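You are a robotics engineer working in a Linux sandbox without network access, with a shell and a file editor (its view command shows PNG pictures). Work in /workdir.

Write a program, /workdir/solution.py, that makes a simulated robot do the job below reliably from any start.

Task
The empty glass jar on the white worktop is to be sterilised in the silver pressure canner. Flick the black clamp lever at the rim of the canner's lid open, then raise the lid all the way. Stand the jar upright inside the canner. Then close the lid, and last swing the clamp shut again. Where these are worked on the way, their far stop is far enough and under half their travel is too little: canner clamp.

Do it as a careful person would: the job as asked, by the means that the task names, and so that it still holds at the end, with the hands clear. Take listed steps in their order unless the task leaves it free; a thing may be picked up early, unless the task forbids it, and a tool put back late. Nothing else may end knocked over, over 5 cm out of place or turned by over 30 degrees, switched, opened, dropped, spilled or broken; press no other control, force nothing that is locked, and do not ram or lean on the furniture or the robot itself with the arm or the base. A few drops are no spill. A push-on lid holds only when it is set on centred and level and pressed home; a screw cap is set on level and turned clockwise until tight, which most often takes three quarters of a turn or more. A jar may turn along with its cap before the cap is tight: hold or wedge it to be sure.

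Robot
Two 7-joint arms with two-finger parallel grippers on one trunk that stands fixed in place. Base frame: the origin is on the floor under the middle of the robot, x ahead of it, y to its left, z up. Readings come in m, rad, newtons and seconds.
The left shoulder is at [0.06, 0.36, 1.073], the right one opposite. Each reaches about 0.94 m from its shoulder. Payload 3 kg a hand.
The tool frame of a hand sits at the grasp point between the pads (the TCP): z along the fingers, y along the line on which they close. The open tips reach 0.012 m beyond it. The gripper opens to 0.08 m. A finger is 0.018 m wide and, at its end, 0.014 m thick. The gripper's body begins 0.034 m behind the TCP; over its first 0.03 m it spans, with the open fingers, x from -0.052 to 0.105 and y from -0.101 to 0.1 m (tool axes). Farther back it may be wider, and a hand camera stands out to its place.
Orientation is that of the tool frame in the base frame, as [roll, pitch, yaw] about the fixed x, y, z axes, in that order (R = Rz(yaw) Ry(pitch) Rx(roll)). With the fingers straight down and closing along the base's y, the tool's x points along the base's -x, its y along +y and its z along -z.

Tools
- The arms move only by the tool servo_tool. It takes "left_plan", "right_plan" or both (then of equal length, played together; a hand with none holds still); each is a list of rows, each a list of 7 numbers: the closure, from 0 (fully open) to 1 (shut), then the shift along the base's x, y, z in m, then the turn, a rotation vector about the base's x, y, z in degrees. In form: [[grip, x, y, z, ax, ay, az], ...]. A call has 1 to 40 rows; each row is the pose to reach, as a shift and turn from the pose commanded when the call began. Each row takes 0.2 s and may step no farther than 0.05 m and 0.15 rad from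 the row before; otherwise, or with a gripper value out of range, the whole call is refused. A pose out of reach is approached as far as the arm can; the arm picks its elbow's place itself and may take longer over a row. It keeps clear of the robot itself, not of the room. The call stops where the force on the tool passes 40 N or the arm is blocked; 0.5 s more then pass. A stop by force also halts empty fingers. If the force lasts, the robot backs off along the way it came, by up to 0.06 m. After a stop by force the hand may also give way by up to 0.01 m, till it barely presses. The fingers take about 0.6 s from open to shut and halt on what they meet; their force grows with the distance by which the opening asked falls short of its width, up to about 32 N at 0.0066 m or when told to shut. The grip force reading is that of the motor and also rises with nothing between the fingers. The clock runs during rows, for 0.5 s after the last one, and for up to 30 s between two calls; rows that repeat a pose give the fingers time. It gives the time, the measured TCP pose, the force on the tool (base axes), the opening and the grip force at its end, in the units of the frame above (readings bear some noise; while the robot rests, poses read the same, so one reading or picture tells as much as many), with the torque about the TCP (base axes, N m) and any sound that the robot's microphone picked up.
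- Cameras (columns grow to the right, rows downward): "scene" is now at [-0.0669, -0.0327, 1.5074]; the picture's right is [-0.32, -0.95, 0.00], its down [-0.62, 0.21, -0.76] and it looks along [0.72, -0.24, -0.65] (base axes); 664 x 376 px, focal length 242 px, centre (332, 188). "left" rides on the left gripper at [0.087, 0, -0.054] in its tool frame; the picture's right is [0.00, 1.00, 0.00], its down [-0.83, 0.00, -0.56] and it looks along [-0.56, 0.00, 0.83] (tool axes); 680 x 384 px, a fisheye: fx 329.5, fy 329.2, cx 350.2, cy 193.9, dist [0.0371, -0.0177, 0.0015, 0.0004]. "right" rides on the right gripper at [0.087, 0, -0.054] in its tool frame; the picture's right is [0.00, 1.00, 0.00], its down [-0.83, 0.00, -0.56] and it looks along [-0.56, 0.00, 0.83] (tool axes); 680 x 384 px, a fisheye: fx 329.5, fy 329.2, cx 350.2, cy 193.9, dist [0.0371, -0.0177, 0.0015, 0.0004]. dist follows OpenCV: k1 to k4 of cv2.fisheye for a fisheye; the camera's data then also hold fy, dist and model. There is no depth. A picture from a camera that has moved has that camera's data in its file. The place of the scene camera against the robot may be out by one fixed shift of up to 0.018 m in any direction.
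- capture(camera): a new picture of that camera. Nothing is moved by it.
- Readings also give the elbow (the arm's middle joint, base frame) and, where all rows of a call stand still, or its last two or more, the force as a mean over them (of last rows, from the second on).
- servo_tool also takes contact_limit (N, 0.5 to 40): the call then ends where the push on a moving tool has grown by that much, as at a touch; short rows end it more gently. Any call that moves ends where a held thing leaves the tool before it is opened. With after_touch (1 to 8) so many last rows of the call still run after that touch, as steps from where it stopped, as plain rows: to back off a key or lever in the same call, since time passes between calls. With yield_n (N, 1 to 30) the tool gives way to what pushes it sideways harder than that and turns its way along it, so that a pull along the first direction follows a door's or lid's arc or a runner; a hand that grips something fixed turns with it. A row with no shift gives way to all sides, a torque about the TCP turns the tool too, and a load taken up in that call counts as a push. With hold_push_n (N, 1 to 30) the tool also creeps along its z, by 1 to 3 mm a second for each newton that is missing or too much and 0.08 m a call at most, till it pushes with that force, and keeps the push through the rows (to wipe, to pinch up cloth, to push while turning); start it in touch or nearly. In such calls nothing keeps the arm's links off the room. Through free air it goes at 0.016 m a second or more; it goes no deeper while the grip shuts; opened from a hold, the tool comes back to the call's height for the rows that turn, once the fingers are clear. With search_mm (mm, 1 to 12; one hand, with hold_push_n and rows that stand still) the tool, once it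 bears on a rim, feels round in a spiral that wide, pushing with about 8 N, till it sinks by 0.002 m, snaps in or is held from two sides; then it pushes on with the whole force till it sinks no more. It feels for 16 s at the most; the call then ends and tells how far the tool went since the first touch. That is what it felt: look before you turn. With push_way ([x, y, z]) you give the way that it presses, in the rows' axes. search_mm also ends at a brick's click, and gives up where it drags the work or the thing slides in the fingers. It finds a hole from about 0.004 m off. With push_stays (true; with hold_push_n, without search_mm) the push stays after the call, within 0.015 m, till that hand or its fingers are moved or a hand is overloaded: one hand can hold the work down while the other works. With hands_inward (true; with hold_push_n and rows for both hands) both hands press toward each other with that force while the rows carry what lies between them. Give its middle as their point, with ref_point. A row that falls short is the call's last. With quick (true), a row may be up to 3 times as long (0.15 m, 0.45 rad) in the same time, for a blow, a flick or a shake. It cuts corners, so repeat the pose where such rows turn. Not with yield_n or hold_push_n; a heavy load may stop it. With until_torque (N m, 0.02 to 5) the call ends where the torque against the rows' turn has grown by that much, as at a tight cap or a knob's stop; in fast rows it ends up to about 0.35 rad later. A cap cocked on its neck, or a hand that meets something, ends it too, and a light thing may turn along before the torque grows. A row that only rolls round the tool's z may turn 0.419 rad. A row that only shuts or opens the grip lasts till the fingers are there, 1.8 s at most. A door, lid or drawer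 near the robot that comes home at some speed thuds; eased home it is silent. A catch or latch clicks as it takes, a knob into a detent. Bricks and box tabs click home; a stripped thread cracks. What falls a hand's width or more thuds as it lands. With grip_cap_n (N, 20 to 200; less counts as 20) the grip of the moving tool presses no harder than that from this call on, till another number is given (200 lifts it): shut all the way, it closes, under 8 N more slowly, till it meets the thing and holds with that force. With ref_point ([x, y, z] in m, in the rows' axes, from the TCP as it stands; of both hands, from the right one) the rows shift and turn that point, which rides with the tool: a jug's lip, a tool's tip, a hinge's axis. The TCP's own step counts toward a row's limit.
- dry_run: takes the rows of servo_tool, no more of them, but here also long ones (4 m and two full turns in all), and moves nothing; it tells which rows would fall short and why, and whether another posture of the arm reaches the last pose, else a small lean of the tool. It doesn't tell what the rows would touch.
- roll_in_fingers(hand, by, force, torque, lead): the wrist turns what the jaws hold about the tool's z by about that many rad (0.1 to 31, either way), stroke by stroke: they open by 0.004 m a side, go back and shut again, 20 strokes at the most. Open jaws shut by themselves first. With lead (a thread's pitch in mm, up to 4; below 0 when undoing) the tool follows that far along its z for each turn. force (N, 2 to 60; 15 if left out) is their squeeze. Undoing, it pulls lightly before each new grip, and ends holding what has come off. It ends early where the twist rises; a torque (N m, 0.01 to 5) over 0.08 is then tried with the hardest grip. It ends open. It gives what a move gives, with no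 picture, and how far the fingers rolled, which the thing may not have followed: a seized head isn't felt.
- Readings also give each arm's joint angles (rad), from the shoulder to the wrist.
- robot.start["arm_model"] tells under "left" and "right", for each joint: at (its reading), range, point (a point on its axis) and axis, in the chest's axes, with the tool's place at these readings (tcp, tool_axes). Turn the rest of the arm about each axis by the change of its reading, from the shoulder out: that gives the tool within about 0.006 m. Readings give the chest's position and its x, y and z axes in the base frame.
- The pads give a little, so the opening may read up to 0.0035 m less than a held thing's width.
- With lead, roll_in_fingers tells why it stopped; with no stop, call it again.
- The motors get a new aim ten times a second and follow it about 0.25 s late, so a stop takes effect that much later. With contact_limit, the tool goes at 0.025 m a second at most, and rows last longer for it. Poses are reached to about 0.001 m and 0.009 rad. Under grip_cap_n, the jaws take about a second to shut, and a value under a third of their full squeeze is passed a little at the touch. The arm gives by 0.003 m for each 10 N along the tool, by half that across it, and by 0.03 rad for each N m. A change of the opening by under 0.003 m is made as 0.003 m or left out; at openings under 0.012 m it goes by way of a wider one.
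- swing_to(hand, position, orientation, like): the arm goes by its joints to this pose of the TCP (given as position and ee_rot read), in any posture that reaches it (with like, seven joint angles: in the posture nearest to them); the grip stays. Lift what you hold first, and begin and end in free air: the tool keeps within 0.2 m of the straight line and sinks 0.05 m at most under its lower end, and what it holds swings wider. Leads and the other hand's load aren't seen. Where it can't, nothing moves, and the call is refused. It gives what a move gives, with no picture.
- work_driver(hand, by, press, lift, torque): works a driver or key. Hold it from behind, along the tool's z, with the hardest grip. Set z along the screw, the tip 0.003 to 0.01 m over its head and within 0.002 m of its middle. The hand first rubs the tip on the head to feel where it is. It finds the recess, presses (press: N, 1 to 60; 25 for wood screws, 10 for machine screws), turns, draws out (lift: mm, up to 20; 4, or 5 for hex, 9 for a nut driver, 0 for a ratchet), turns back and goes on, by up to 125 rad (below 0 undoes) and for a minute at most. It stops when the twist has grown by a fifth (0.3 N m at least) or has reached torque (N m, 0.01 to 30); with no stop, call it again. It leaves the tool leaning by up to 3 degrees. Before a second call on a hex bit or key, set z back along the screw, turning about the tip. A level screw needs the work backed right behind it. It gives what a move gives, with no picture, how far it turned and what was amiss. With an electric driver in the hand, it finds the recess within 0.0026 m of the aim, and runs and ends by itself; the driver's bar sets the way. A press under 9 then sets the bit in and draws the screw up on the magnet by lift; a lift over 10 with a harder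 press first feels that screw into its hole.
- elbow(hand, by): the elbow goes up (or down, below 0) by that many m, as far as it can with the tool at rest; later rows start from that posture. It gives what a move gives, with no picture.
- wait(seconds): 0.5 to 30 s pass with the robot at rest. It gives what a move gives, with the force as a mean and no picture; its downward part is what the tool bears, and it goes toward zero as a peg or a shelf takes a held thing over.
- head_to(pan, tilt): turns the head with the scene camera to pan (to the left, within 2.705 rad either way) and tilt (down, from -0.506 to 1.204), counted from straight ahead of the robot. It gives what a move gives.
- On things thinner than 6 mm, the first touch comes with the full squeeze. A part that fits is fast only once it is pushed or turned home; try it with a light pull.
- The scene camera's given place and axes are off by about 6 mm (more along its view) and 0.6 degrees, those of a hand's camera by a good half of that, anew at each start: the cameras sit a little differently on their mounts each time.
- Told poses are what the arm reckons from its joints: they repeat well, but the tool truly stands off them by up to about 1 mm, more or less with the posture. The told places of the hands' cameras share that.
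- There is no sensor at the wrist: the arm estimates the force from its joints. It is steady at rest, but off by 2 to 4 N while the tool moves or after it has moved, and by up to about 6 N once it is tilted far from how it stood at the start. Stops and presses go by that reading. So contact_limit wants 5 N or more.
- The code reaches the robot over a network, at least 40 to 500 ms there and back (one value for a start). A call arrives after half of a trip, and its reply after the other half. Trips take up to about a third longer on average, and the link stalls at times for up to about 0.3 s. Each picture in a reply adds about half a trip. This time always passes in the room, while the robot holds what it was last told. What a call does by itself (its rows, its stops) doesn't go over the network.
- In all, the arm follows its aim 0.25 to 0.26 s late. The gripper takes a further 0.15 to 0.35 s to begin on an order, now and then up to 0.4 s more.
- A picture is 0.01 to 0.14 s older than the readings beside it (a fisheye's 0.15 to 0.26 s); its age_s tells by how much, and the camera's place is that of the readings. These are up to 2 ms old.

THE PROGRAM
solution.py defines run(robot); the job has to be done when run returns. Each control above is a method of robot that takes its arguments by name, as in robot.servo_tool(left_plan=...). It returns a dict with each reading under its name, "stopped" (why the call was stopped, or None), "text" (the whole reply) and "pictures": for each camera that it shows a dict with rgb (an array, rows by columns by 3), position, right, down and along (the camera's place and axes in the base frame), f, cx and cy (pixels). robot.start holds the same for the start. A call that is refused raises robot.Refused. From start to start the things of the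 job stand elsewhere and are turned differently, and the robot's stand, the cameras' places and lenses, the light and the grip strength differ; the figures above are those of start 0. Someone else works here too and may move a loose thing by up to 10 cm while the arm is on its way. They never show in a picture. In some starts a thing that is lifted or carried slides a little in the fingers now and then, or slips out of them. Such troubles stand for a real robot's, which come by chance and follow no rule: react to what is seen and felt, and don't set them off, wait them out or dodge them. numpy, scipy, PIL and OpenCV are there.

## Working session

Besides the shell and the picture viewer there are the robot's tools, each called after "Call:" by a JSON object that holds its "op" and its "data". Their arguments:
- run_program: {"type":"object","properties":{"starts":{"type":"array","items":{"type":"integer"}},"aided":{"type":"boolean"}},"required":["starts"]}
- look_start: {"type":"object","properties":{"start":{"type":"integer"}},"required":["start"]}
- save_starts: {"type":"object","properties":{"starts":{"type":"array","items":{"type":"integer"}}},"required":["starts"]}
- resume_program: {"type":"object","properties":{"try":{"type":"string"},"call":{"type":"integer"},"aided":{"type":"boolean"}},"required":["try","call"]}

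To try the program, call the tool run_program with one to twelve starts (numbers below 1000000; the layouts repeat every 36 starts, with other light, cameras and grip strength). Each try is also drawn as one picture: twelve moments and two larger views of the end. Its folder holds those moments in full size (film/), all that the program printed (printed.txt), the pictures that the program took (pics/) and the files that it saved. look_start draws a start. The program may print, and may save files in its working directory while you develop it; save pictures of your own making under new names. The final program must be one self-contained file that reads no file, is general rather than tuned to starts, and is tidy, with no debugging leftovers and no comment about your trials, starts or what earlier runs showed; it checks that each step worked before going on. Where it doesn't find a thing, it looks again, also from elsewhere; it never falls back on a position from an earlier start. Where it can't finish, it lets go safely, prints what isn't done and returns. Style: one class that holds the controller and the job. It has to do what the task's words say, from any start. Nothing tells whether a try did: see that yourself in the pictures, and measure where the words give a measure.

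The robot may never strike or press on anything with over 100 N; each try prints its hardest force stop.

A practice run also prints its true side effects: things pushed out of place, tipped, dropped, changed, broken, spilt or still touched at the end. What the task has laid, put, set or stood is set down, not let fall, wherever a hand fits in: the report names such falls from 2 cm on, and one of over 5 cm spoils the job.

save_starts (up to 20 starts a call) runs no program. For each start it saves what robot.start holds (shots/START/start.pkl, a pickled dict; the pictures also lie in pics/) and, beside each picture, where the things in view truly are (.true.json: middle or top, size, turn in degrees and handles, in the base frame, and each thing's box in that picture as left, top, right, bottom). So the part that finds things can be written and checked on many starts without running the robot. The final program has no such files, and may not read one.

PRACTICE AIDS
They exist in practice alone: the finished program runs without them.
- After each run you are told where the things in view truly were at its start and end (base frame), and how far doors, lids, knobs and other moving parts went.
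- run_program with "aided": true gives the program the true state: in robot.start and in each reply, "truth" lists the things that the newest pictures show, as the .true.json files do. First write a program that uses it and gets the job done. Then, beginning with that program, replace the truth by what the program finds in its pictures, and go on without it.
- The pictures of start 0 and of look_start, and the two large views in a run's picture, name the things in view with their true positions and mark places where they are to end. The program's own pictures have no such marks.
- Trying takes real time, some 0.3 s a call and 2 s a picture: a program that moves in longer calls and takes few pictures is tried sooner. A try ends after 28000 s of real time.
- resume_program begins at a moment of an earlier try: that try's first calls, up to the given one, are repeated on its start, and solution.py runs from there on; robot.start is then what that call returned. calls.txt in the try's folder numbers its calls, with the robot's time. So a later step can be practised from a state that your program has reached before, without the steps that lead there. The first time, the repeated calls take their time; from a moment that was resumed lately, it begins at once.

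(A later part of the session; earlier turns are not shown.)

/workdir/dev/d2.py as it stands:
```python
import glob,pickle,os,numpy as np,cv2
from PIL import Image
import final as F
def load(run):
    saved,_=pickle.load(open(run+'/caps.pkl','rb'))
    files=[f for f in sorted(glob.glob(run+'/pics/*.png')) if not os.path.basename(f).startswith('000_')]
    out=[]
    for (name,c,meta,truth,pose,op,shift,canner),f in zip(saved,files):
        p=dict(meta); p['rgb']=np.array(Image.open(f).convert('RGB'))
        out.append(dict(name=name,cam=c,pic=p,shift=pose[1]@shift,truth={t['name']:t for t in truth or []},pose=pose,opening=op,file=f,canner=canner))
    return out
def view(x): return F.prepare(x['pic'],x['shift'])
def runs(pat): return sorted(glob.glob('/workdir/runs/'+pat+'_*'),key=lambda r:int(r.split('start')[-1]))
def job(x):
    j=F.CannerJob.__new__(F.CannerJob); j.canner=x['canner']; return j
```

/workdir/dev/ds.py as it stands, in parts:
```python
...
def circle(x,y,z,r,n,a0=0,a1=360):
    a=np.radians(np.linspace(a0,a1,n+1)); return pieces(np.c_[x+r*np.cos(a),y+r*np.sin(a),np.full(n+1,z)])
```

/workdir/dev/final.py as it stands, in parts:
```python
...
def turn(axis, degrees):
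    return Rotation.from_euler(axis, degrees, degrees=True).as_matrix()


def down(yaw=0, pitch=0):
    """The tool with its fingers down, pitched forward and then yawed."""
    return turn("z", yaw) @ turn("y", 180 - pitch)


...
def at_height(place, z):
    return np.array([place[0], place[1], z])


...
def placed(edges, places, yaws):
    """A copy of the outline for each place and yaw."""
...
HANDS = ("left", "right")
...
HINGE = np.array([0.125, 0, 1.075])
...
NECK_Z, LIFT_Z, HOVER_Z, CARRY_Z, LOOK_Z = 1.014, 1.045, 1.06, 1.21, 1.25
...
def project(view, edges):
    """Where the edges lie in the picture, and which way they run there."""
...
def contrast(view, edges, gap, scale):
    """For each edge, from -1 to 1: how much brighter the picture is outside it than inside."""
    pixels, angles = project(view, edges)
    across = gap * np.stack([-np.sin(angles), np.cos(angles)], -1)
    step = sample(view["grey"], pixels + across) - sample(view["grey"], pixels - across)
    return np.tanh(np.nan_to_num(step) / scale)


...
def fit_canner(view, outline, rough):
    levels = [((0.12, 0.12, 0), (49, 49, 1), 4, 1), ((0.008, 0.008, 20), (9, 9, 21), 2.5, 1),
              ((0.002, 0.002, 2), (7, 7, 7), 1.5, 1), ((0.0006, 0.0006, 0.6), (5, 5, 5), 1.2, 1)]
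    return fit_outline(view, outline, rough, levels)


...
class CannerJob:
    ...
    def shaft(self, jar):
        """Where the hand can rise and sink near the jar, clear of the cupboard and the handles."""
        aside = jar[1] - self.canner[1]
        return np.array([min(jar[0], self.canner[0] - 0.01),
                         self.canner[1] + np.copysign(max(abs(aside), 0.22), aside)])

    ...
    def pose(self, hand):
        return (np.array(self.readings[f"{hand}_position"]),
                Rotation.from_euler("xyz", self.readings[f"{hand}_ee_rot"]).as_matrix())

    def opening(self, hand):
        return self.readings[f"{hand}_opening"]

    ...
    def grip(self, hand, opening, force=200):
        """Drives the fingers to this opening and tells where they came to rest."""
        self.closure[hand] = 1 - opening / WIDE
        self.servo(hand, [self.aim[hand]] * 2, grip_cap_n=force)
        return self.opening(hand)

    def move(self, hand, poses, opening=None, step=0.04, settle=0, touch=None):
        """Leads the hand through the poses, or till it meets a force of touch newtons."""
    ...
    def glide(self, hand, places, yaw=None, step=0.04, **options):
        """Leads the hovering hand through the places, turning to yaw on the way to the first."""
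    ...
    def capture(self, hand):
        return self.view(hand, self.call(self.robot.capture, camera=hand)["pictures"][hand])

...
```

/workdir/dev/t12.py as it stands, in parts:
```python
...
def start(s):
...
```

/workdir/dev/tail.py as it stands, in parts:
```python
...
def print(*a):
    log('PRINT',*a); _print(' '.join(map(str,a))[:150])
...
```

```bash
cd /workdir/dev; cat > v33.py <<'E'
from d2 import *
r=load('/workdir/runs/013_start33')
ims=[]
for x in r:
    if x['name'].startswith('measure') and len(ims)<1 or x is r[-1]:
        v=view(x); c,s=F.fit_canner(v,F.SHUT_CANNER,x['canner'])
        e=F.placed(F.SHUT_CANNER,c[None],c[None,2])
        px,_=F.project(v,e); con=F.contrast(v,e,1.2,0.3)[0]
        im=cv2.resize(x['pic']['rgb'],None,fx=2,fy=2,interpolation=cv2.INTER_CUBIC)
        for p,k in zip(px[0],con): cv2.circle(im,tuple(int(a*2) for a in p),2,(0,255,0) if k>0.3 else (255,0,0) if k<-0.1 else (255,255,0),-1)
        ims.append(im[:,250:1150]); print(s,con[:72].mean(),con[72:96].mean(),con[96:].mean())
Image.fromarray(np.hstack(ims)).save('/tmp/v33.png')
E
python v33.py; grep -n "op 0.06" ../runs/013_start4/log.txt | cut -c1-150; cat ../runs/013_start4/printed.txt | tail -5; grep -h "JAR" ../runs/013_start4/log.txt
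```

```text
0.50207996 0.30787706 0.7886153 0.6131075
0.45223904 0.21270806 0.76730466 0.6035617
34:grip<withdraw 61.6 l [0.483, 0.153, 1.189] err [-0.4, 0.1, 0.3] 0.5 F [-0.8, 0.9, -0.9] op 0.0633 0.0 q [0.21, -0.29, 0.22, 2.07, 0.06, 1.36, 0.4] 
35:withdraw<open_lid 63.4 l [0.483, 0.153, 1.238] err [-0.1, 0.4, -0.4] 0.6 F [-1.1, 0.5, 0.5] op 0.0633 0.1 q [0.2, -0.28, 0.21, 1.94, 0.06, 1.48, 0.
36:park<open_lid 65.8 l [0.33, 0.441, 1.33] err [-0.5, 1.0, -0.4] 0.3 F [0.1, -0.2, -0.2] op 0.0633 0.0 q [0.09, -0.78, -0.2, 2.07, -0.14, 1.84, -0.09
74:grip<pick_jar 141.1 r [0.636, -0.181, 1.015] err [0.5, -0.2, 1.3] 0.3 F [0.5, -2.5, 1.4] op 0.0657 40.5 q [0.58, 0.22, -0.3, 1.94, 0.08, 0.99, -1.7
75:pick_jar<load_jar 142.4 r [0.636, -0.182, 1.045] err [0.1, -0.5, -0.4] 0.3 F [2.2, -3.0, -1.3] op 0.0657 40.8 q [0.58, 0.19, -0.3, 1.9, 0.07, 1.05,
76:load_jar<stand_jar 145.5 r [0.484, -0.181, 1.21] err [0.3, -0.5, 0.1] 0.3 F [3.4, -3.1, -4.0] op 0.065 37.7 q [0.62, -0.33, -0.18, 2.06, -0.06, 1.4
77:centre_over_pot<load_jar 149.0 r [0.494, 0.153, 1.21] err [0.1, -0.0, -0.1] 0.3 F [1.2, -3.1, -2.9] op 0.0648 36.6 q [0.87, 0.4, 0.0, 1.16, 0.0, 1.
79:load_jar<stand_jar 151.2 r [0.498, 0.153, 1.055] err [0.2, -0.2, 0.2] 0.3 F [-0.6, -1.9, -1.9] op 0.0648 36.4 q [0.85, 0.4, 0.02, 1.56, -0.01, 1.18
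80:!!set_down<load_jar 153.2 r [0.498, 0.153, 1.033] err [0.6, 0.2, 29.1] 0.3 F [-0.7, -2.8, -2.1] op 0.0648 36.3 q [0.84, 0.42, 0.03, 1.59, -0.01, 1.
98:take_knob<pass_to_knob 194.7 l [0.482, 0.153, 1.234] err [-0.1, 0.1, 0.8] 0.2 F [-0.1, -0.5, 0.7] op 0.06 0.1 q [0.14, -0.29, 0.26, 1.96, 0.08, 1.4
99:reach_in<take_knob 197.2 l [0.482, 0.153, 1.188] err [0.2, 0.2, -0.1] 0.2 F [-0.3, 0.3, 1.3] op 0.06 0.0 q [0.15, -0.3, 0.27, 2.08, 0.08, 1.35, 0.4
105:grip<withdraw 212.2 l [0.444, 0.152, 1.106] err [0.7, 0.0, 0.0] 0.0 F [0.2, -1.0, 1.4] op 0.0633 0.0 q [0.18, -0.38, 0.29, 2.36, 0.12, 1.15, 0.41]
106:withdraw<lower_by_knob 214.3 l [0.444, 0.153, 1.22] err [1.2, 0.8, 0.0] 0.1 F [0.0, -0.2, -0.8] op 0.0633 0.1 q [0.17, -0.4, 0.26, 2.09, 0.11, 1.4
107:park<swing 217.6 l [0.331, 0.44, 1.33] err [1.2, -0.4, -0.3] 0.3 F [0.7, -0.6, 1.0] op 0.0633 0.1 q [0.04, -0.77, -0.17, 2.07, -0.12, 1.84, -0.1] 
Could not stand the jar in the canner yet: the jar is no longer where it was seen
Done: the jar stands in the clamped canner
   JAR measure_canner score 0.30 [0.473, 0.162] err [-90.4, 341.0] ([0.563, -0.179, 0.959], 0)
   JAR find_jar<stand_jar score 0.78 [0.562, -0.179] err [-0.9, 0.4] ([0.563, -0.179, 0.959], 0)
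   JAR sight_jar<pick_jar score 0.12 [0.598, -0.206] err [-38.9, -24.6] ([0.637, -0.181, 0.959], 0)
   JAR measure_canner score 0.31 [0.472, 0.166] err [-165.1, 347.0] ([0.637, -0.181, 0.959], 0)
   JAR find_jar<stand_jar score 0.64 [0.634, -0.18] err [-3.1, 0.9] ([0.637, -0.181, 0.959], 0)
   JAR sight_jar<pick_jar score 0.67 [0.636, -0.181] err [-1.1, -0.1] ([0.637, -0.181, 0.959], 0)
   JAR sight_jar<pick_jar score 0.55 [0.637, -0.179] err [-0.1, 2.4] ([0.637, -0.181, 0.959], 0)
   JAR measure_canner score 0.76 [0.493, 0.155] err [-5.2, 1.2] ([0.498, 0.154, 0.965], 0)
```

View /tmp/v33.png

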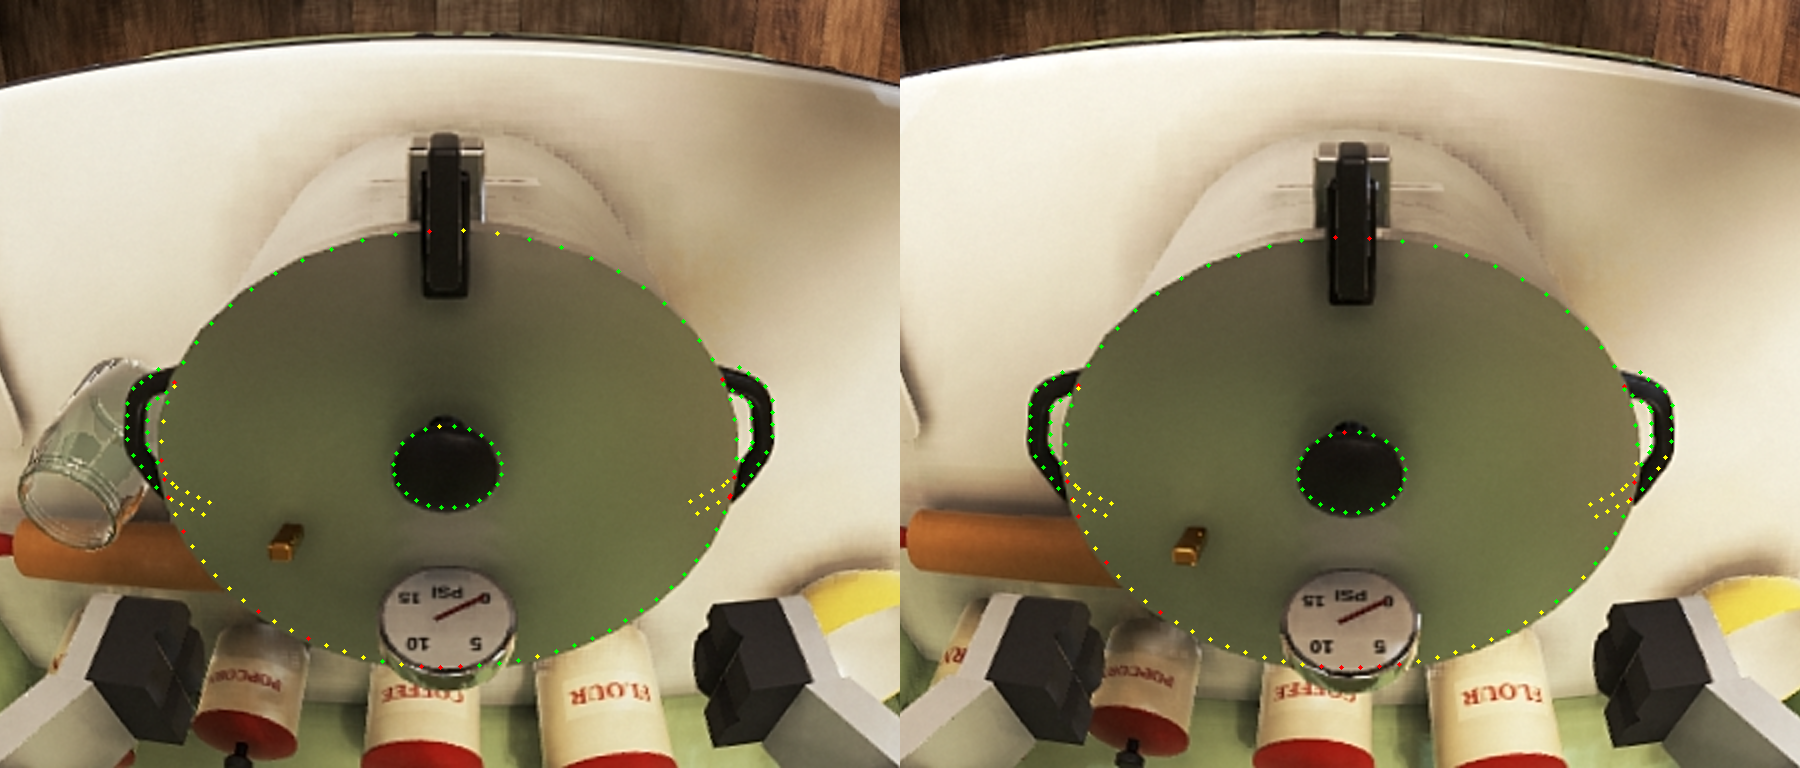

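```bash
cd /workdir/dev; cat > t_gap.py <<'E'
from d2 import *
from multiprocessing import Pool
def one(r):
    out=[]
    for x in load(r):
        if not x['name'].startswith('measure'): continue
        v=view(x); lid=x['truth'].get('canner lid',{}).get('now')
        if lid is None: continue
        row=[int(r.split('start')[-1]),lid>50]
        for o in (F.SHUT_CANNER,F.OPEN_CANNER):
            c,s=F.fit_canner(v,o,x['canner']); e=F.placed(o,c[None],c[None,2])
            row+=[s]+[F.contrast(v,e,g,0.3).mean() for g in (2,2.5,3)]
        out.append(row)
    return out
if __name__=='__main__':
    with Pool(4) as p: R=np.array(sum(p.map(one,runs('011')+runs('012')+runs('013')),[]),float)
    for st,nm in((0,'shut'),(1,'open')):
        S=R[R[:,1]==st]; a,b=(S[:,2:6],S[:,6:10]) if st==0 else (S[:,6:10],S[:,2:6])
        print(nm,len(S),'true min',a.min(0).round(2),'p5',np.percentile(a,5,0).round(2),'wrong max',b.max(0).round(2),'gap min',(a-b).min(0).round(2))
E
nproc; time python t_gap.py
```

```text
2
shut 114 true min [0.45 0.53 0.53 0.53] p5 [0.53 0.57 0.57 0.58] wrong max [0.37 0.43 0.45 0.46] gap min [0.14 0.19 0.17 0.15]
open 68 true min [0.67 0.74 0.77 0.79] p5 [0.71 0.79 0.8  0.81] wrong max [0.4  0.43 0.45 0.46] gap min [0.29 0.34 0.36 0.38]
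real	0m49.238s
user	1m25.542s
sys	0m9.700s
```

```bash
cd /workdir/dev; cat > v4.py <<'E'
from d2 import *
r=load('/workdir/runs/013_start4')
ims=[]
for x in r:
    if x['name'].startswith(('centre','sight_jar')):
        print(x['name'],x['pose'][0],x['truth'].get('cream jar'))
        ims.append(x['pic']['rgb'])
Image.fromarray(np.vstack([np.hstack(ims[:2]),np.hstack(ims[2:4])])).save('/tmp/v4.png')
E
python v4.py
```

```text
sight_jar<pick_jar [ 0.5622 -0.1791  1.0599] {'name': 'cream jar', 'centre': [0.637, -0.181, 0.959], 'size': [0.078, 0.075, 0.118], 'yaw': -173.0, 'tilt': 0, 'foot_top_z': [0.9, 1.018]}
sight_jar<pick_jar [ 0.6337 -0.181   1.0597] {'name': 'cream jar', 'centre': [0.637, -0.181, 0.959], 'size': [0.078, 0.075, 0.118], 'yaw': -173.0, 'tilt': 0, 'foot_top_z': [0.9, 1.018]}
sight_jar<pick_jar [ 0.6357 -0.1814  1.0139] {'name': 'cream jar', 'centre': [0.637, -0.181, 0.959], 'size': [0.078, 0.075, 0.118], 'yaw': -173.0, 'tilt': 0, 'foot_top_z': [0.9, 1.018]}
centre_over_pot<load_jar [0.494  0.153  1.2099] {'name': 'cream jar', 'centre': [0.494, 0.154, 1.142], 'size': [0.078, 0.075, 0.118], 'yaw': -175.0, 'tilt': 0, 'foot_top_z': [1.083, 1.202]}
```

```bash
cd /workdir; ls dev; sed -n 48,60p runs/013_start4/calls.txt | cut -c1-160; grep -h "set_down" runs/01[123]_*/log.txt | grep -v "^withdraw\|^grip" | awk '{print $6}' | sort | uniq -c; ls runs/013_start4/film
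```

```text
aided.py
base.py
build.sh
cam.py
d2.py
data.py
ds.py
e1.py
e2.py
e3.py
e4.py
e5.py
ed.py
final.py
find.py
kin.py
mont.py
per.py
summ.py
t1.py
t10.py
t11.py
t12.py
t13.py
t14.py
t15.py
t16.py
t17.py
t18.py
t19.py
t2.py
t20.py
t21.py
t22.py
t23.py
t24.py
t25.py
t3.py
t4.py
t5.py
t6.py
t7.py
t8.py
t9.py
t_gap.py
tail.py
v33.py
v4.py
48 120.7 s capture
49 123.8 s servo_tool
50 126.4 s servo_tool
51 126.6 s capture
52 132.4 s servo_tool
53 134.9 s servo_tool
54 135.1 s capture
55 136.8 s servo_tool
56 138.7 s servo_tool
57 138.9 s capture
58 141.1 s servo_tool
59 142.4 s servo_tool
60 145.5 s servo_tool
      2 1.017]
      1 1.021]
     19 1.022]
      5 1.023]
      2 1.024]
      1 1.033]
00_0s.png
01_18s.png
02_40s.png
03_51s.png
04_72s.png
05_92s.png
06_114s.png
07_141s.png
08_167s.png
09_188s.png
10_224s.png
11_256s.png
```

View /tmp/v4.png

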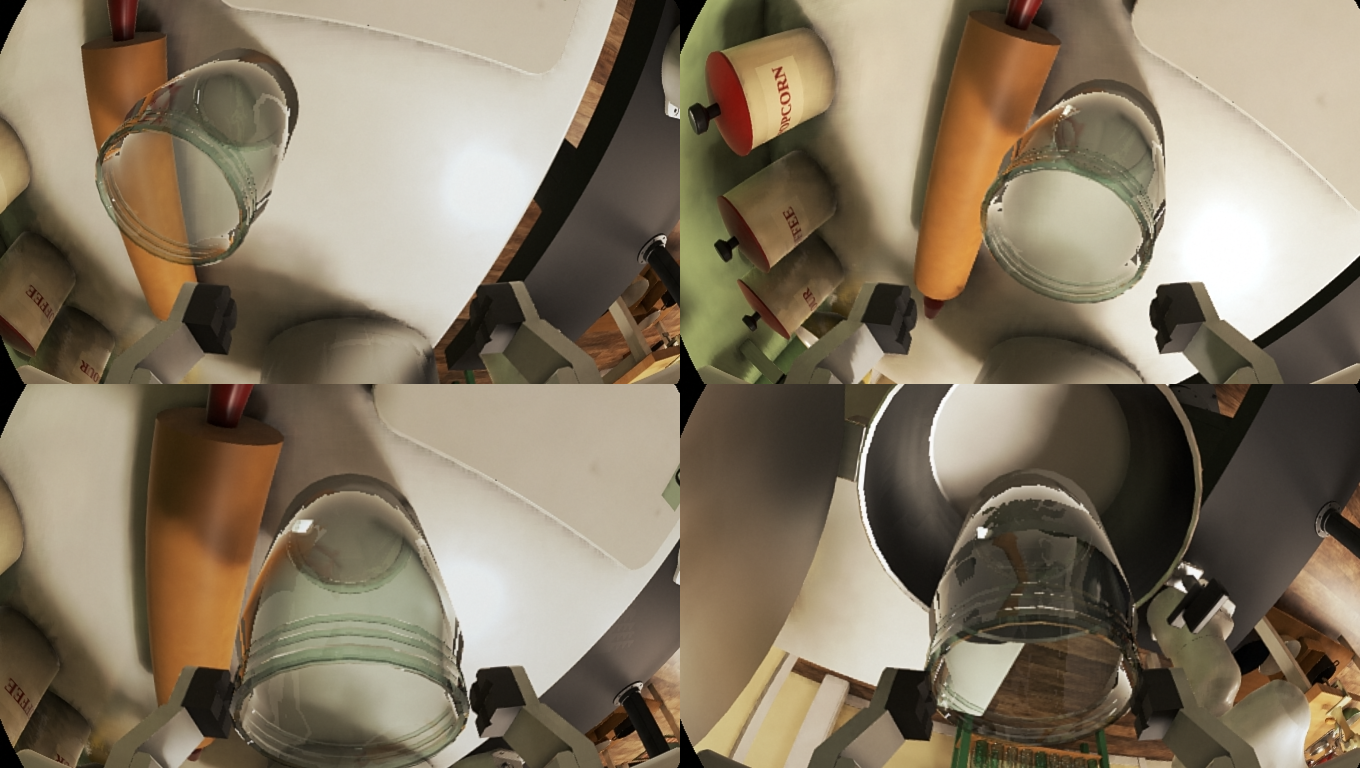

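```bash
cd /workdir; cat > dev/probe.py <<'E'

class Probe(CannerJob):
    def __init__(s,robot):
        s.robot=robot; s.readings=robot.start; s.aim={h:s.pose(h) for h in HANDS}; s.closure=dict.fromkeys(HANDS,0.0); s.sideways=False
        s.canner=np.array([0.497,0.151,0.0])
def run(robot):
    j=Probe(robot)
    for t in robot.start.get('truth',[]):
        if t['name']=='canner lid':
            yaw=np.degrees(np.arctan2(-t['axis'][0],t['axis'][1])); j.canner=np.r_[(np.array(t['pivot'])-turn('z',yaw)@HINGE)[:2],yaw]
    print(j.canner)
    h='left'
    j.glide(h,[at_height(j.canner,1.21)],0)
    for yaw,op,dx,dy in [(0,0.08,0,0),(-100,0.08,0,0),(-100,0.08,-0.01,0),(-100,0.08,0.005,0),(-100,0.08,0.01,0),(-100,0.08,0,0.005),(-100,0.08,0,0.01),(-100,0.08,0,0.02)]:
        c=j.canner[:2]+(down(yaw)@[dx,dy,0])[:2]
        j.glide(h,[at_height(c,1.1),at_height(c,1.055)],yaw,opening=op)
        j.move(h,[(at_height(c,0.97),j.aim[h][1])],touch=6)
        print(yaw,op,dx,dy,j.pose(h)[0],j.readings[h+'_contact_force'],j.readings[h+'_wrist_torque'])
        j.glide(h,[at_height(c,1.07)])
E
cat dev/final.py dev/probe.py > solution.py
```

```text
(no output)
```

Call:
{"op": "resume_program", "data": {"try": "013_start4", "call": 48, "aided": true}}

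```text
start 4: the program ran to its end; ended at 168 s after 25 calls; force stops 0; side effects: none; picture: runs/014_start4/film.png
truly, at the start (base frame, m): canner clamp middle [0.372, 0.15, 1.094], turned to 0.0 degrees (shut 0.0, open 90.0); canner lid middle [0.499, 0.15, 1.08], turned to -0.0 degrees (shut 0.0, open 100.0); cream jar middle [0.563, -0.179, 0.959], turned -172.0 degrees; canner vent middle [0.494, 0.09, 1.1], turned to -0.0 degrees (shut 0.0, open 50.0); baking dresser left door middle [0.739, 0.104, 1.631], turned to 0.0 degrees (shut 0.0, open 105.0)
truly, at the end (base frame, m): canner clamp middle [0.366, 0.156, 1.094], turned to 90.0 degrees (shut 0.0, open 90.0); canner lid middle [0.648, 0.151, 1.197], turned to 100.0 degrees (shut 0.0, open 100.0); cream jar middle [0.637, -0.181, 0.959], turned -173.0 degrees; pressure canner top [0.497, 0.152, 0.905], turned -90.0 degrees; pressure canner middle [0.493, 0.152, 0.985], turned -90.0 degrees; rolling pin middle [0.709, -0.1, 0.928], turned 92.0 degrees; baking left drawer middle [0.598, 0.379, 0.772], slid to 0.0 (shut 0.0, open 0.345); flour lid middle [0.93, 0.23, 1.056], turned 90.0 degrees; coffee lid middle [0.93, 0.065, 1.036], turned 90.0 degrees; ginger tin middle [0.808, 0.156, 1.391], turned -76.0 degrees; kitchen scale tare button middle [0.464, -0.385, 0.919], slid to -0.0 (shut 0.0, open 0.002); cloves tin middle [0.806, 0.082, 1.391], turned -102.0 degrees; flour canister middle [0.93, 0.23, 0.97], turned -90.0 degrees; coffee canister middle [0.93, 0.065, 0.96], turned -90.0 degrees; cinnamon tin middle [0.809, 0.23, 1.391], turned -85.0 degrees
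truly, parts that move: canner clamp turns from 0 (shut) to 90 (open) degrees: 0 at the start, 0 to 90 on the way, 90 at the end; canner lid turns from 0 (shut) to 100 (open) degrees: -0 at the start, -0 to 100 on the way, 100 at the end; canner vent turns from 0 (shut) to 50 (open) degrees: -0 at the start, -0 to 0.1 on the way, 0.1 at the end; baking dresser left door turns from 0 (shut) to 105 (open) degrees: 0 at the start, 0 to 0 on the way, 0 at the end; kitchen scale tare button slides from 0 (shut) to 2 (open) mm: -0 at the start, -0 to -0 on the way, -0 at the end; baking left drawer slides from 0 (shut) to 345 (open) mm: 0 at the start, 0 to 0 on the way, 0 at the end; baking right drawer slides from 0 (shut) to 345 (open) mm: 0 at the start, 0 to 0 on the way, 0 at the end
[ 0.497  0.151 -0.   ]
0 0.08 0 0 [0.4976 0.1515 1.0011] [1.3, 0.1, 1.0] [0.02, 0.12, 0.01]
-100 0.08 0 0 [0.4966 0.151  1.0019] [0.9, 1.0, -0.4] [0.01, 0.11, -0.09]
-100 0.08 -0.01 0 [0.4953 0.1407 0.9703] [0.5, -0.5, 2.0] [0.04, 0.0, 0.08]
-100 0.08 0.005 0 [0.4979 0.1553 1.0071] [-0.5, -1.2, 2.0] [0.28, -0.13, 0.18]
-100 0.08 0.01 0 [0.4987 0.1605 1.0157] [-0.7, -2.5, 0.6] [0.22, -0.13, 0.13]
-100 0.08 0 0.005 [0.5021 0.1509 1.0038] [0.6, -0.2, 0.9] [0.04, 0.12, 0.02]
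-100 0.08 0 0.01 [0.5064 0.1494 1.0298] [-0.8, 0.6, 0.8] [-0.02, -0.06, -0.02]
-100 0.08 0 0.02 [0.5174 0.1472 1.034 ] [-1.9, -0.5, 2.4] [0.07, -0.21, 0.07]
```

```bash
cd /workdir; cat > dev/probe.py <<'E'

class Probe(CannerJob):
    def __init__(s,robot):
        s.robot=robot; s.readings=robot.start; s.aim={h:s.pose(h) for h in HANDS}; s.closure=dict.fromkeys(HANDS,0.0); s.sideways=False
        s.canner=np.array([0.497,0.151,0.0])
def run(robot):
    j=Probe(robot); h='right'
    jar=np.array([0.637,-0.181]); R=j.aim[h][1]
    for z in (1.014,1.010,1.006,1.002,0.998,0.994,0.99):
        j.move(h,[(at_height(jar,z),R)],touch=7)
        w=j.grip(h,0)
        print(z,j.pose(h)[0],w,j.readings[h+'_contact_force'],j.readings[h+'_grip_force'])
        j.grip(h,0.08)
    j.move(h,[(at_height(jar,1.003),R)],touch=7)
    j.capture(h); j.capture('left')
    r=robot.capture(camera='scene')
    j.move(h,[(at_height(jar,1.06),R)])
E
cat dev/final.py dev/probe.py > solution.py
```

```text
(no output)
```

Call:
{"op": "resume_program", "data": {"try": "013_start4", "call": 57, "aided": true}}

```text
start 4: the program crashed; ended at 170 s after 23 calls; force stops 0; side effects: none; picture: runs/015_start4/film.png
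truly, at the start (base frame, m): canner clamp middle [0.372, 0.15, 1.094], turned to 0.0 degrees (shut 0.0, open 90.0); canner lid middle [0.499, 0.15, 1.08], turned to -0.0 degrees (shut 0.0, open 100.0); cream jar middle [0.563, -0.179, 0.959], turned -172.0 degrees; canner vent middle [0.494, 0.09, 1.1], turned to -0.0 degrees (shut 0.0, open 50.0); baking dresser left door middle [0.739, 0.104, 1.631], turned to 0.0 degrees (shut 0.0, open 105.0)
truly, at the end (base frame, m): canner clamp middle [0.366, 0.156, 1.094], turned to 90.0 degrees (shut 0.0, open 90.0); canner lid middle [0.648, 0.151, 1.197], turned to 100.0 degrees (shut 0.0, open 100.0); cream jar middle [0.636, -0.181, 0.959], turned -175.0 degrees; pressure canner top [0.497, 0.151, 0.905], turned -90.0 degrees; rolling pin middle [0.709, -0.1, 0.928], turned 92.0 degrees; kitchen scale middle [0.55, -0.33, 0.909], turned -90.0 degrees; baking right drawer middle [0.598, -0.179, 0.772], slid to 0.0 (shut 0.0, open 0.345); kitchen scale tare button middle [0.464, -0.385, 0.919], slid to -0.0 (shut 0.0, open 0.002); popcorn lid middle [0.93, -0.1, 1.016], turned 90.0 degrees; corn canister middle [0.93, -0.265, 0.965], turned -90.0 degrees; popcorn canister middle [0.93, -0.1, 0.95], turned -90.0 degrees; pressure canner middle [0.493, 0.151, 0.985], turned -90.0 degrees; coffee lid middle [0.93, 0.065, 1.036], turned 90.0 degrees; coffee canister middle [0.93, 0.065, 0.96], turned -90.0 degrees; mustard tin middle [0.808, -0.212, 1.391], turned -88.0 degrees; paprika tin middle [0.807, -0.138, 1.391], turned -76.0 degrees
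truly, parts that move: canner clamp turns from 0 (shut) to 90 (open) degrees: 0 at the start, 0 to 90 on the way, 90 at the end; canner lid turns from 0 (shut) to 100 (open) degrees: -0 at the start, -0 to 100 on the way, 100 at the end; canner vent turns from 0 (shut) to 50 (open) degrees: -0 at the start, -0 to -0 on the way, -0 at the end; baking dresser left door turns from 0 (shut) to 105 (open) degrees: 0 at the start, 0 to 0 on the way, 0 at the end; kitchen scale tare button slides from 0 (shut) to 2 (open) mm: -0 at the start, -0 to -0 on the way, -0 at the end; baking right drawer slides from 0 (shut) to 345 (open) mm: 0 at the start, 0 to 0 on the way, 0 at the end
1.014 [ 0.637  -0.1809  1.0156] 0.0655 [-0.5, -1.5, 1.6] 40.6
1.01 [ 0.6368 -0.1809  1.0102] 0.0695 [1.4, -2.5, 1.3] 40.8
1.006 [ 0.6368 -0.1811  1.0057] 0.0728 [1.4, -2.1, -1.4] 40.6
1.002 [ 0.6369 -0.1807  1.0021] 0.0737 [0.8, -2.1, 1.0] 41.1
0.998 [ 0.6369 -0.1808  0.9978] 0.0739 [1.1, -0.9, 1.6] 41.7
0.994 [ 0.6368 -0.1806  0.9939] 0.0737 [2.3, -3.1, -1.0] 40.8
0.99 [ 0.6367 -0.1806  0.9899] 0.0739 [1.8, -3.0, -1.1] 40.9
Traceback (most recent call last):
  File "solution.py", line 810, in run
    j.capture(h); j.capture('left')
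    ~~~~~~~~~^^^
  File "solution.py", line 785, in capture
    return self.view(hand, self.call(self.robot.capture, camera=hand)["pictures"][hand])
           ~~~~~~~~~^^^^^^^^^^^^^^^^^^^^^^^^^^^^^^^^^^^^^^^^^^^^^^^^^^^^^^^^^^^^^^^^^^^^
  File "solution.py", line 782, in view
    return prepare(picture, self.pose(hand)[1] @ self.camera_shift[hand])
                                                 ^^^^^^^^^^^^^^^^^
AttributeError: 'Probe' object has no attribute 'camera_shift'
```

```bash
cd /workdir; for r in runs/01[123]_start12 runs/01[123]_start26; do echo $r; grep -n "pick_jar\|load_jar\|PRINT" $r/log.txt | grep -v JAR | sed 's/ q \[.*\]//' | cut -c1-170; done; grep -c . runs/013_start4/calls.txt; ls runs
```

```text
runs/013_start12
54:pick_jar<load_jar 109.2 r [0.58, -0.113, 1.06] err [0.2, -0.0, -0.3] 0.5 F [1.8, 0.5, 0.8] op 0.08 0.0  
56:pick_jar<load_jar 110.3 r [0.58, -0.113, 1.045] err [-0.5, -0.3, 0.2] 0.5 F [0.2, 0.5, -0.5] op 0.08 0.1  
57:pick_jar<load_jar 112.2 r [0.581, -0.113, 1.014] err [-0.3, -0.0, 0.1] 0.5 F [-0.2, 2.0, -0.5] op 0.08 0.0  
59:grip<pick_jar 114.6 r [0.581, -0.113, 1.016] err [0.4, -0.0, 1.9] 0.3 F [2.0, 1.5, 4.3] op 0.0651 40.4  
60:!!pick_jar<load_jar 116.1 r [0.581, -0.112, 1.045] err [0.2, 0.2, 0.0] 0.1 F [1.3, -0.8, 0.5] op 0.0552 0.0 stopped in row 3 (right hand): the held thing left the tool
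61:PRINT Could not stand the jar in the canner yet: stopped in row 3 (right hand): the held thing left the tool; the commanded pose is now the measured one
72:pick_jar<load_jar 139.8 r [0.59, -0.11, 1.06] err [0.3, -0.1, -0.1] 0.1 F [-0.8, 1.1, 1.1] op 0.08 0.1  
74:pick_jar<load_jar 140.9 r [0.591, -0.11, 1.045] err [-0.0, 0.1, -0.1] 0.1 F [-0.4, 1.0, 0.6] op 0.08 0.1  
75:pick_jar<load_jar 142.8 r [0.591, -0.11, 1.013] err [0.3, -0.1, -0.8] 0.1 F [1.6, 0.4, 0.2] op 0.08 0.1  
77:grip<pick_jar 145.0 r [0.591, -0.11, 1.016] err [0.1, -0.3, 1.7] 0.1 F [-0.1, 1.5, 3.4] op 0.0653 39.8  
78:pick_jar<load_jar 146.2 r [0.59, -0.11, 1.045] err [-0.7, -0.2, 0.1] 0.2 F [0.6, 1.4, -4.5] op 0.0653 39.8  
79:load_jar<stand_jar 148.3 r [0.59, -0.114, 1.209] err [0.4, 0.1, -0.7] 0.1 F [-0.2, 0.9, -3.8] op 0.0653 39.6  
80:centre_over_pot<load_jar 150.9 r [0.649, 0.106, 1.21] err [0.1, 0.8, 0.2] 0.3 F [0.9, 1.5, -2.3] op 0.0653 40.2  
82:load_jar<stand_jar 152.9 r [0.651, 0.11, 1.055] err [0.7, 0.2, 0.2] 0.2 F [1.5, 1.0, -1.2] op 0.0653 40.5  
83:!!set_down<load_jar 155.3 r [0.651, 0.11, 1.022] err [0.2, 0.4, 17.8] 0.2 F [1.6, 2.0, -2.9] op 0.0653 39.5 stopped in row 2 (right hand): the force on the tool change
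129:PRINT Done: the jar stands in the clamped canner
runs/012_start26
55:pick_jar<load_jar 112.2 l [0.589, -0.159, 1.139] err [-0.3, -0.2, -0.6] 0.6 F [0.3, -0.4, 1.9] op 0.08 0.1  
56:pick_jar<load_jar 113.9 l [0.6, -0.159, 1.06] err [0.4, 0.1, -0.2] 0.6 F [-1.7, -2.1, 2.9] op 0.08 0.0  
58:pick_jar<load_jar 115.1 l [0.6, -0.158, 1.046] err [-0.0, -0.5, 0.6] 0.6 F [-0.6, -1.5, 3.1] op 0.08 0.1  
59:pick_jar<load_jar 116.9 l [0.6, -0.158, 1.014] err [0.1, -0.1, -0.2] 0.6 F [-1.2, -1.5, 2.4] op 0.08 0.0  
61:grip<pick_jar 119.3 l [0.6, -0.158, 1.016] err [0.1, -0.3, 1.8] 0.3 F [-0.7, -1.3, 4.6] op 0.0675 43.7  
62:pick_jar<load_jar 120.5 l [0.6, -0.157, 1.045] err [0.2, 0.8, 0.1] 0.2 F [-0.8, 0.2, 1.2] op 0.0583 0.1  
63:!!load_jar<stand_jar 121.0 l [0.6, -0.158, 1.046] err [9.8, 1.1, -163.5] 9.9 F [-0.5, 0.2, 1.7] op 0.0175 0.0 stopped in row 1 (left hand): the held thing left the too
64:PRINT Could not stand the jar in the canner yet: stopped in row 1 (left hand): the held thing left the tool; the commanded pose is now the measured one
76:pick_jar<load_jar 146.6 l [0.589, -0.158, 1.141] err [-0.6, -0.1, 0.9] 0.3 F [-1.0, -0.4, -0.2] op 0.0795 0.1  
77:pick_jar<load_jar 148.2 l [0.598, -0.158, 1.06] err [-0.3, 0.1, -0.2] 0.2 F [-0.8, -0.1, 1.3] op 0.0795 0.1  
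79:pick_jar<load_jar 149.4 l [0.6, -0.157, 1.045] err [-1.0, -0.1, -0.4] 0.2 F [-0.6, 0.1, 2.5] op 0.0795 0.0  
80:pick_jar<load_jar 151.3 l [0.601, -0.157, 1.014] err [0.4, 0.3, 0.5] 0.2 F [0.0, 1.7, 1.7] op 0.0795 0.1  
82:grip<pick_jar 153.6 l [0.601, -0.157, 1.016] err [-0.1, -0.2, 2.0] 0.2 F [-0.3, 1.7, 4.4] op 0.067 44.3  
83:pick_jar<load_jar 154.8 l [0.6, -0.157, 1.045] err [-0.5, 0.4, -0.3] 0.2 F [-0.5, 0.0, -0.3] op 0.067 43.9  
84:load_jar<stand_jar 157.4 l [0.59, -0.158, 1.21] err [-0.2, 0.3, 0.5] 0.1 F [-0.6, 1.3, -1.4] op 0.067 44.3  
85:centre_over_pot<load_jar 161.5 l [0.6, 0.281, 1.21] err [0.0, 0.5, 0.1] 0.5 F [-0.8, -1.7, -1.4] op 0.067 44.0  
87:load_jar<stand_jar 163.6 l [0.601, 0.281, 1.055] err [-0.1, 0.5, 0.1] 0.5 F [-0.8, 0.2, 0.2] op 0.067 44.1  
88:!!set_down<load_jar 166.0 l [0.602, 0.281, 1.022] err [0.9, 0.5, 18.1] 0.5 F [-0.6, -0.4, -0.7] op 0.067 43.9 stopped in row 2 (left hand): the force on the tool chang
133:PRINT Done: the jar stands in the clamped canner
103
002_start1
004_start0
005_start0
006_start0
007_start0
008_start0
009_start1
009_start10
009_start11
009_start22
009_start25
009_start28
009_start30
009_start32
009_start4
009_start7
010_start4
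011_start1
011_start10
011_start11
011_start22
011_start25
011_start28
012_start13
012_start14
012_start17
012_start19
012_start2
012_start20
012_start21
012_start26
012_start32
012_start6
012_start8
012_start9
013_start12
013_start13
013_start16
013_start22
013_start3
013_start30
013_start31
013_start33
013_start35
013_start4
014_start4
015_start4
```

```bash
cd /workdir; cat > dev/probe.py <<'E'

class Probe(CannerJob):
    def __init__(s,robot):
        s.robot=robot; s.readings=robot.start; s.aim={h:s.pose(h) for h in HANDS}; s.closure=dict.fromkeys(HANDS,0.0); s.sideways=False
        s.canner=np.array([0.6,0.151,0.0]); s.camera_shift={h:np.zeros(3) for h in HANDS}
def run(robot):
    j=Probe(robot); h=min(HANDS,key=lambda h:j.pose(h)[0][2])
    def jar():
        d=robot.capture(camera=h); t=[t for t in d['truth'] if t['name']=='cream jar']
        return t and (t[0]['centre'],t[0]['tilt'],'top-TCP',round(t[0]['foot_top_z'][1]-j.pose(h)[0][2],3))
    c=jar()[0]; R=j.aim[h][1]
    j.move(h,[(at_height(c,1.014),R),(at_height(c,0.99),R)],touch=7)
    print(j.grip(h,0),j.pose(h)[0],jar())
    try:
        for z in (1.02,1.1,1.15):
            j.move(h,[(at_height(c,z)-[0.03*(z>1.05),0,0],R)],step=0.015 if z<1.05 else 0.03)
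            print(z,j.opening(h),jar())
        for k in range(3):
            j.move(h,[(at_height(c,1.15)-[0.09,0,0],R),(at_height(c,1.15)-[0.03,0,0],R)],step=0.03); print(j.opening(h),jar())
    except RuntimeError as e: print(e,jar())
E
cat dev/final.py dev/probe.py > solution.py; for r in 013_start12 012_start26; do grep -n "capture" runs/$r/calls.txt | sed -n 5,8p; done
```

```text
40:40 103.9 s capture
42:42 109.3 s capture
45:45 112.3 s capture
52:52 127.4 s capture
40:40 103.3 s capture
44:44 114.0 s capture
47:47 117.0 s capture
55:55 131.7 s capture
```

Call:
{"op": "resume_program", "data": {"try": "013_start12", "call": 45, "aided": true}}

```text
start 12: the program ran to its end; ended at 118 s after 6 calls; force stops 0; side effects: cream jar is still touched; picture: runs/016_start12/film.png
truly, at the start (base frame, m): canner clamp middle [0.523, 0.111, 1.094], turned to 0.0 degrees (shut 0.0, open 90.0); canner lid middle [0.65, 0.111, 1.08], turned to -0.0 degrees (shut 0.0, open 100.0); cream jar middle [0.58, -0.113, 0.959], turned -112.0 degrees; canner vent middle [0.645, 0.051, 1.1], turned to -0.0 degrees (shut 0.0, open 50.0)
truly, at the end (base frame, m): canner clamp middle [0.519, 0.11, 1.094], turned to 90.0 degrees (shut 0.0, open 90.0); canner lid middle [0.801, 0.113, 1.197], turned to 100.0 degrees (shut 0.0, open 100.0); cream jar middle [0.58, -0.113, 0.959], turned -107.0 degrees; pressure canner middle [0.646, 0.109, 0.985], turned -88.0 degrees; rolling pin middle [0.86, -0.139, 0.928], turned 92.0 degrees; baking right drawer middle [0.698, -0.279, 0.772], slid to 0.0 (shut 0.0, open 0.345); kitchen scale middle [0.65, -0.43, 0.909], turned -90.0 degrees; kitchen scale tare button middle [0.564, -0.485, 0.919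], slid to -0.0 (shut 0.0, open 0.002)
truly, parts that move: canner clamp turns from 0 (shut) to 90 (open) degrees: 0 at the start, 0 to 90 on the way, 90 at the end; canner lid turns from 0 (shut) to 100 (open) degrees: -0 at the start, -0 to 100 on the way, 100 at the end; canner vent turns from 0 (shut) to 50 (open) degrees: -0 at the start, -0 to -0 on the way, 0 at the end; baking left drawer slides from 0 (shut) to 345 (open) mm: 0 at the start, 0 to 0 on the way, 0 at the end; kitchen scale tare button slides from 0 (shut) to 2 (open) mm: -0 at the start, -0 to -0 on the way, -0 at the end; baking dresser left door turns from 0 (shut) to 105 (open) degrees: 0 at the start, 0 to 0 on the way, 0 at the end; baking right drawer slides from 0 (shut) to 345 (open) mm: 0 at the start, 0 to 0 on the way, 0 at the end
0.0754 [ 0.5802 -0.1139  0.9902] ([0.58, -0.113, 0.959], 0, 'top-TCP', np.float64(0.028))
stopped in row 3 (right hand): the held thing left the tool; the commanded pose is now the measured one ([0.58, -0.113, 0.959], 0, 'top-TCP', np.float64(-0.002))
```

Call:
{"op": "resume_program", "data": {"try": "012_start26", "call": 47, "aided": true}}

```text
start 26: the program ran to its end; ended at 123 s after 6 calls; force stops 0; side effects: cream jar is still touched; picture: runs/017_start26/film.png
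truly, at the start (base frame, m): canner clamp middle [0.473, 0.282, 1.094], turned to 0.0 degrees (shut 0.0, open 90.0); canner lid middle [0.6, 0.282, 1.08], turned to -0.0 degrees (shut 0.0, open 100.0); cream jar middle [0.6, -0.158, 0.959], turned 108.0 degrees; canner vent middle [0.595, 0.222, 1.1], turned to -0.0 degrees (shut 0.0, open 50.0); cinnamon tin middle [0.859, 0.18, 1.391], turned -85.0 degrees
truly, at the end (base frame, m): canner clamp middle [0.469, 0.283, 1.094], turned to 90.0 degrees (shut 0.0, open 90.0); canner lid middle [0.751, 0.284, 1.197], turned to 100.0 degrees (shut 0.0, open 100.0); cream jar middle [0.601, -0.157, 0.959], turned 106.0 degrees; kitchen scale middle [0.6, -0.38, 0.909], turned -90.0 degrees; baking right drawer middle [0.648, -0.229, 0.772], slid to 0.0 (shut 0.0, open 0.345); rolling pin middle [0.81, 0.032, 0.928], turned 92.0 degrees; kitchen scale tare button middle [0.514, -0.435, 0.919], slid to -0.0 (shut 0.0, open 0.002); popcorn lid middle [0.98, -0.15, 1.016], turned 90.0 degrees; popcorn canister middle [0.98, -0.15, 0.95], turned -90.0 degrees; corn lid middle [0.98, -0.315, 1.046], turned 90.0 degrees; corn canister middle [0.98, -0.315, 0.965], turned -90.0 degrees; coffee lid middle [0.98, 0.015, 1.036], turned 90.0 degrees; coffee canister middle [0.98, 0.015, 0.96], turned -90.0 degrees; pressure canner middle [0.596, 0.281, 0.985], turned -89.0 degrees
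truly, parts that move: canner clamp turns from 0 (shut) to 90 (open) degrees: 0 at the start, 0 to 90 on the way, 90 at the end; canner lid turns from 0 (shut) to 100 (open) degrees: -0 at the start, -0 to 100 on the way, 100 at the end; canner vent turns from 0 (shut) to 50 (open) degrees: -0 at the start, -0 to -0 on the way, 0 at the end; baking left drawer slides from 0 (shut) to 345 (open) mm: 0 at the start, 0 to 0 on the way, 0 at the end; kitchen scale tare button slides from 0 (shut) to 2 (open) mm: -0 at the start, -0 to -0 on the way, -0 at the end; baking dresser left door turns from 0 (shut) to 105 (open) degrees: 0 at the start, 0 to 0 on the way, 0 at the end; sifter crank turns from 0 (shut) to 360 (open) degrees: 0 at the start, 0 to 0 on the way, 0 at the end; baking right drawer slides from 0 (shut) to 345 (open) mm: 0 at the start, 0 to 0 on the way, 0 at the end
0.077 [ 0.6001 -0.1579  0.9902] ([0.6, -0.158, 0.959], 0, 'top-TCP', np.float64(0.028))
stopped in row 3 (left hand): the held thing left the tool; the commanded pose is now the measured one ([0.601, -0.157, 0.959], 0, 'top-TCP', np.float64(-0.003))
```

Call:
{"op": "resume_program", "data": {"try": "013_start4", "call": 57, "aided": true}}

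```text
start 4: the program ran to its end; ended at 153 s after 16 calls; force stops 0; side effects: cream jar is still touched; picture: runs/018_start4/film.png
truly, at the start (base frame, m): canner clamp middle [0.372, 0.15, 1.094], turned to 0.0 degrees (shut 0.0, open 90.0); canner lid middle [0.499, 0.15, 1.08], turned to -0.0 degrees (shut 0.0, open 100.0); cream jar middle [0.563, -0.179, 0.959], turned -172.0 degrees; canner vent middle [0.494, 0.09, 1.1], turned to -0.0 degrees (shut 0.0, open 50.0); baking dresser left door middle [0.739, 0.104, 1.631], turned to 0.0 degrees (shut 0.0, open 105.0)
truly, at the end (base frame, m): canner clamp middle [0.366, 0.156, 1.094], turned to 90.0 degrees (shut 0.0, open 90.0); canner lid middle [0.648, 0.151, 1.197], turned to 100.0 degrees (shut 0.0, open 100.0); cream jar middle [0.607, -0.181, 1.119], turned -173.0 degrees; rolling pin middle [0.709, -0.1, 0.928], turned 92.0 degrees; kitchen scale middle [0.55, -0.33, 0.909], turned -90.0 degrees; mustard tin middle [0.808, -0.212, 1.391], turned -88.0 degrees; paprika tin middle [0.807, -0.138, 1.391], turned -76.0 degrees; sage tin middle [0.807, -0.289, 1.391], turned -97.0 degrees; allspice tin middle [0.809, -0.063, 1.391], turned -81.0 degrees; kitchen scale tare button middle [0.464, -0.385, 0.919], slid to -0.0 (shut 0.0, open 0.002); corn lid middle [0.93, -0.265, 1.046], turned 90.0 degrees; thyme tin middle [0.806, -0.365, 1.391], turned -90.0 degrees; popcorn lid middle [0.93, -0.1, 1.016], turned 90.0 degrees; nutmeg tin middle [0.806, 0.012, 1.391], turned -98.0 degrees; baking right drawer middle [0.598, -0.179, 0.772], slid to 0.0 (shut 0.0, open 0.345); corn canister middle [0.93, -0.265, 0.965], turned -90.0 degrees
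truly, parts that move: canner clamp turns from 0 (shut) to 90 (open) degrees: 0 at the start, 0 to 90 on the way, 90 at the end; canner lid turns from 0 (shut) to 100 (open) degrees: -0 at the start, -0 to 100 on the way, 100 at the end; canner vent turns from 0 (shut) to 50 (open) degrees: -0 at the start, -0 to -0 on the way, -0 at the end; baking dresser left door turns from 0 (shut) to 105 (open) degrees: 0 at the start, 0 to 0 on the way, 0 at the end; baking right drawer slides from 0 (shut) to 345 (open) mm: 0 at the start, 0 to 0 on the way, 0 at the end; kitchen scale tare button slides from 0 (shut) to 2 (open) mm: -0 at the start, -0 to -0 on the way, -0 at the end
0.0745 [ 0.6368 -0.1815  0.9903] ([0.636, -0.181, 0.959], 0, 'top-TCP', np.float64(0.028))
1.02 0.0745 ([0.636, -0.18, 0.989], 0, 'top-TCP', np.float64(0.028))
1.1 0.0745 ([0.606, -0.18, 1.069], 0, 'top-TCP', np.float64(0.028))
1.15 0.0745 ([0.606, -0.18, 1.119], 0, 'top-TCP', np.float64(0.028))
0.0745 ([0.606, -0.18, 1.119], 0, 'top-TCP', np.float64(0.028))
0.0745 ([0.606, -0.18, 1.119], 0, 'top-TCP', np.float64(0.028))
0.0745 ([0.607, -0.181, 1.119], 0, 'top-TCP', np.float64(0.028))
```

```bash
cd /workdir; cat > dev/probe.py <<'E'

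class Probe(CannerJob):
    def __init__(s,robot):
        s.robot=robot; s.readings=robot.start; s.aim={h:s.pose(h) for h in HANDS}; s.closure=dict.fromkeys(HANDS,0.0); s.sideways=False
        s.canner=np.array([0.494,0.153,0.0]); s.camera_shift={h:np.zeros(3) for h in HANDS}
DEPTH=0.0
def run(robot):
    j=Probe(robot); h=min(HANDS,key=lambda h:j.pose(h)[0][2])
    def jar():
        d=robot.capture(camera=h); t=[t for t in d['truth'] if t['name']=='cream jar']
        return t and (t[0]['centre'],t[0]['tilt'],'top-TCP %.3f'%(t[0]['foot_top_z'][1]-j.pose(h)[0][2]))
    c=j.pose(h)[0]; R=j.aim[h][1]; dz=np.array([0,0,-DEPTH])
    if DEPTH: j.move(h,[(c+dz,R)],touch=7)
    print(j.grip(h,0),j.pose(h)[0],jar())
    j.move(h,[(at_height(c,LIFT_Z)+dz,R)],step=0.015); print(j.opening(h),jar())
    sh=j.shaft(c)
    for p in (at_height(sh,LIFT_Z),at_height(sh,1.1),at_height(sh,1.15),at_height(sh,CARRY_Z),at_height(j.canner,CARRY_Z),at_height(sh,CARRY_Z),at_height(j.canner,CARRY_Z),at_height(sh,CARRY_Z),at_height(j.canner,CARRY_Z)):
        j.glide(h,[p+dz],step=0.03); print(j.readings['t'],j.opening(h),jar())
E
cat dev/final.py dev/probe.py > solution.py
```

```text
(no output)
```

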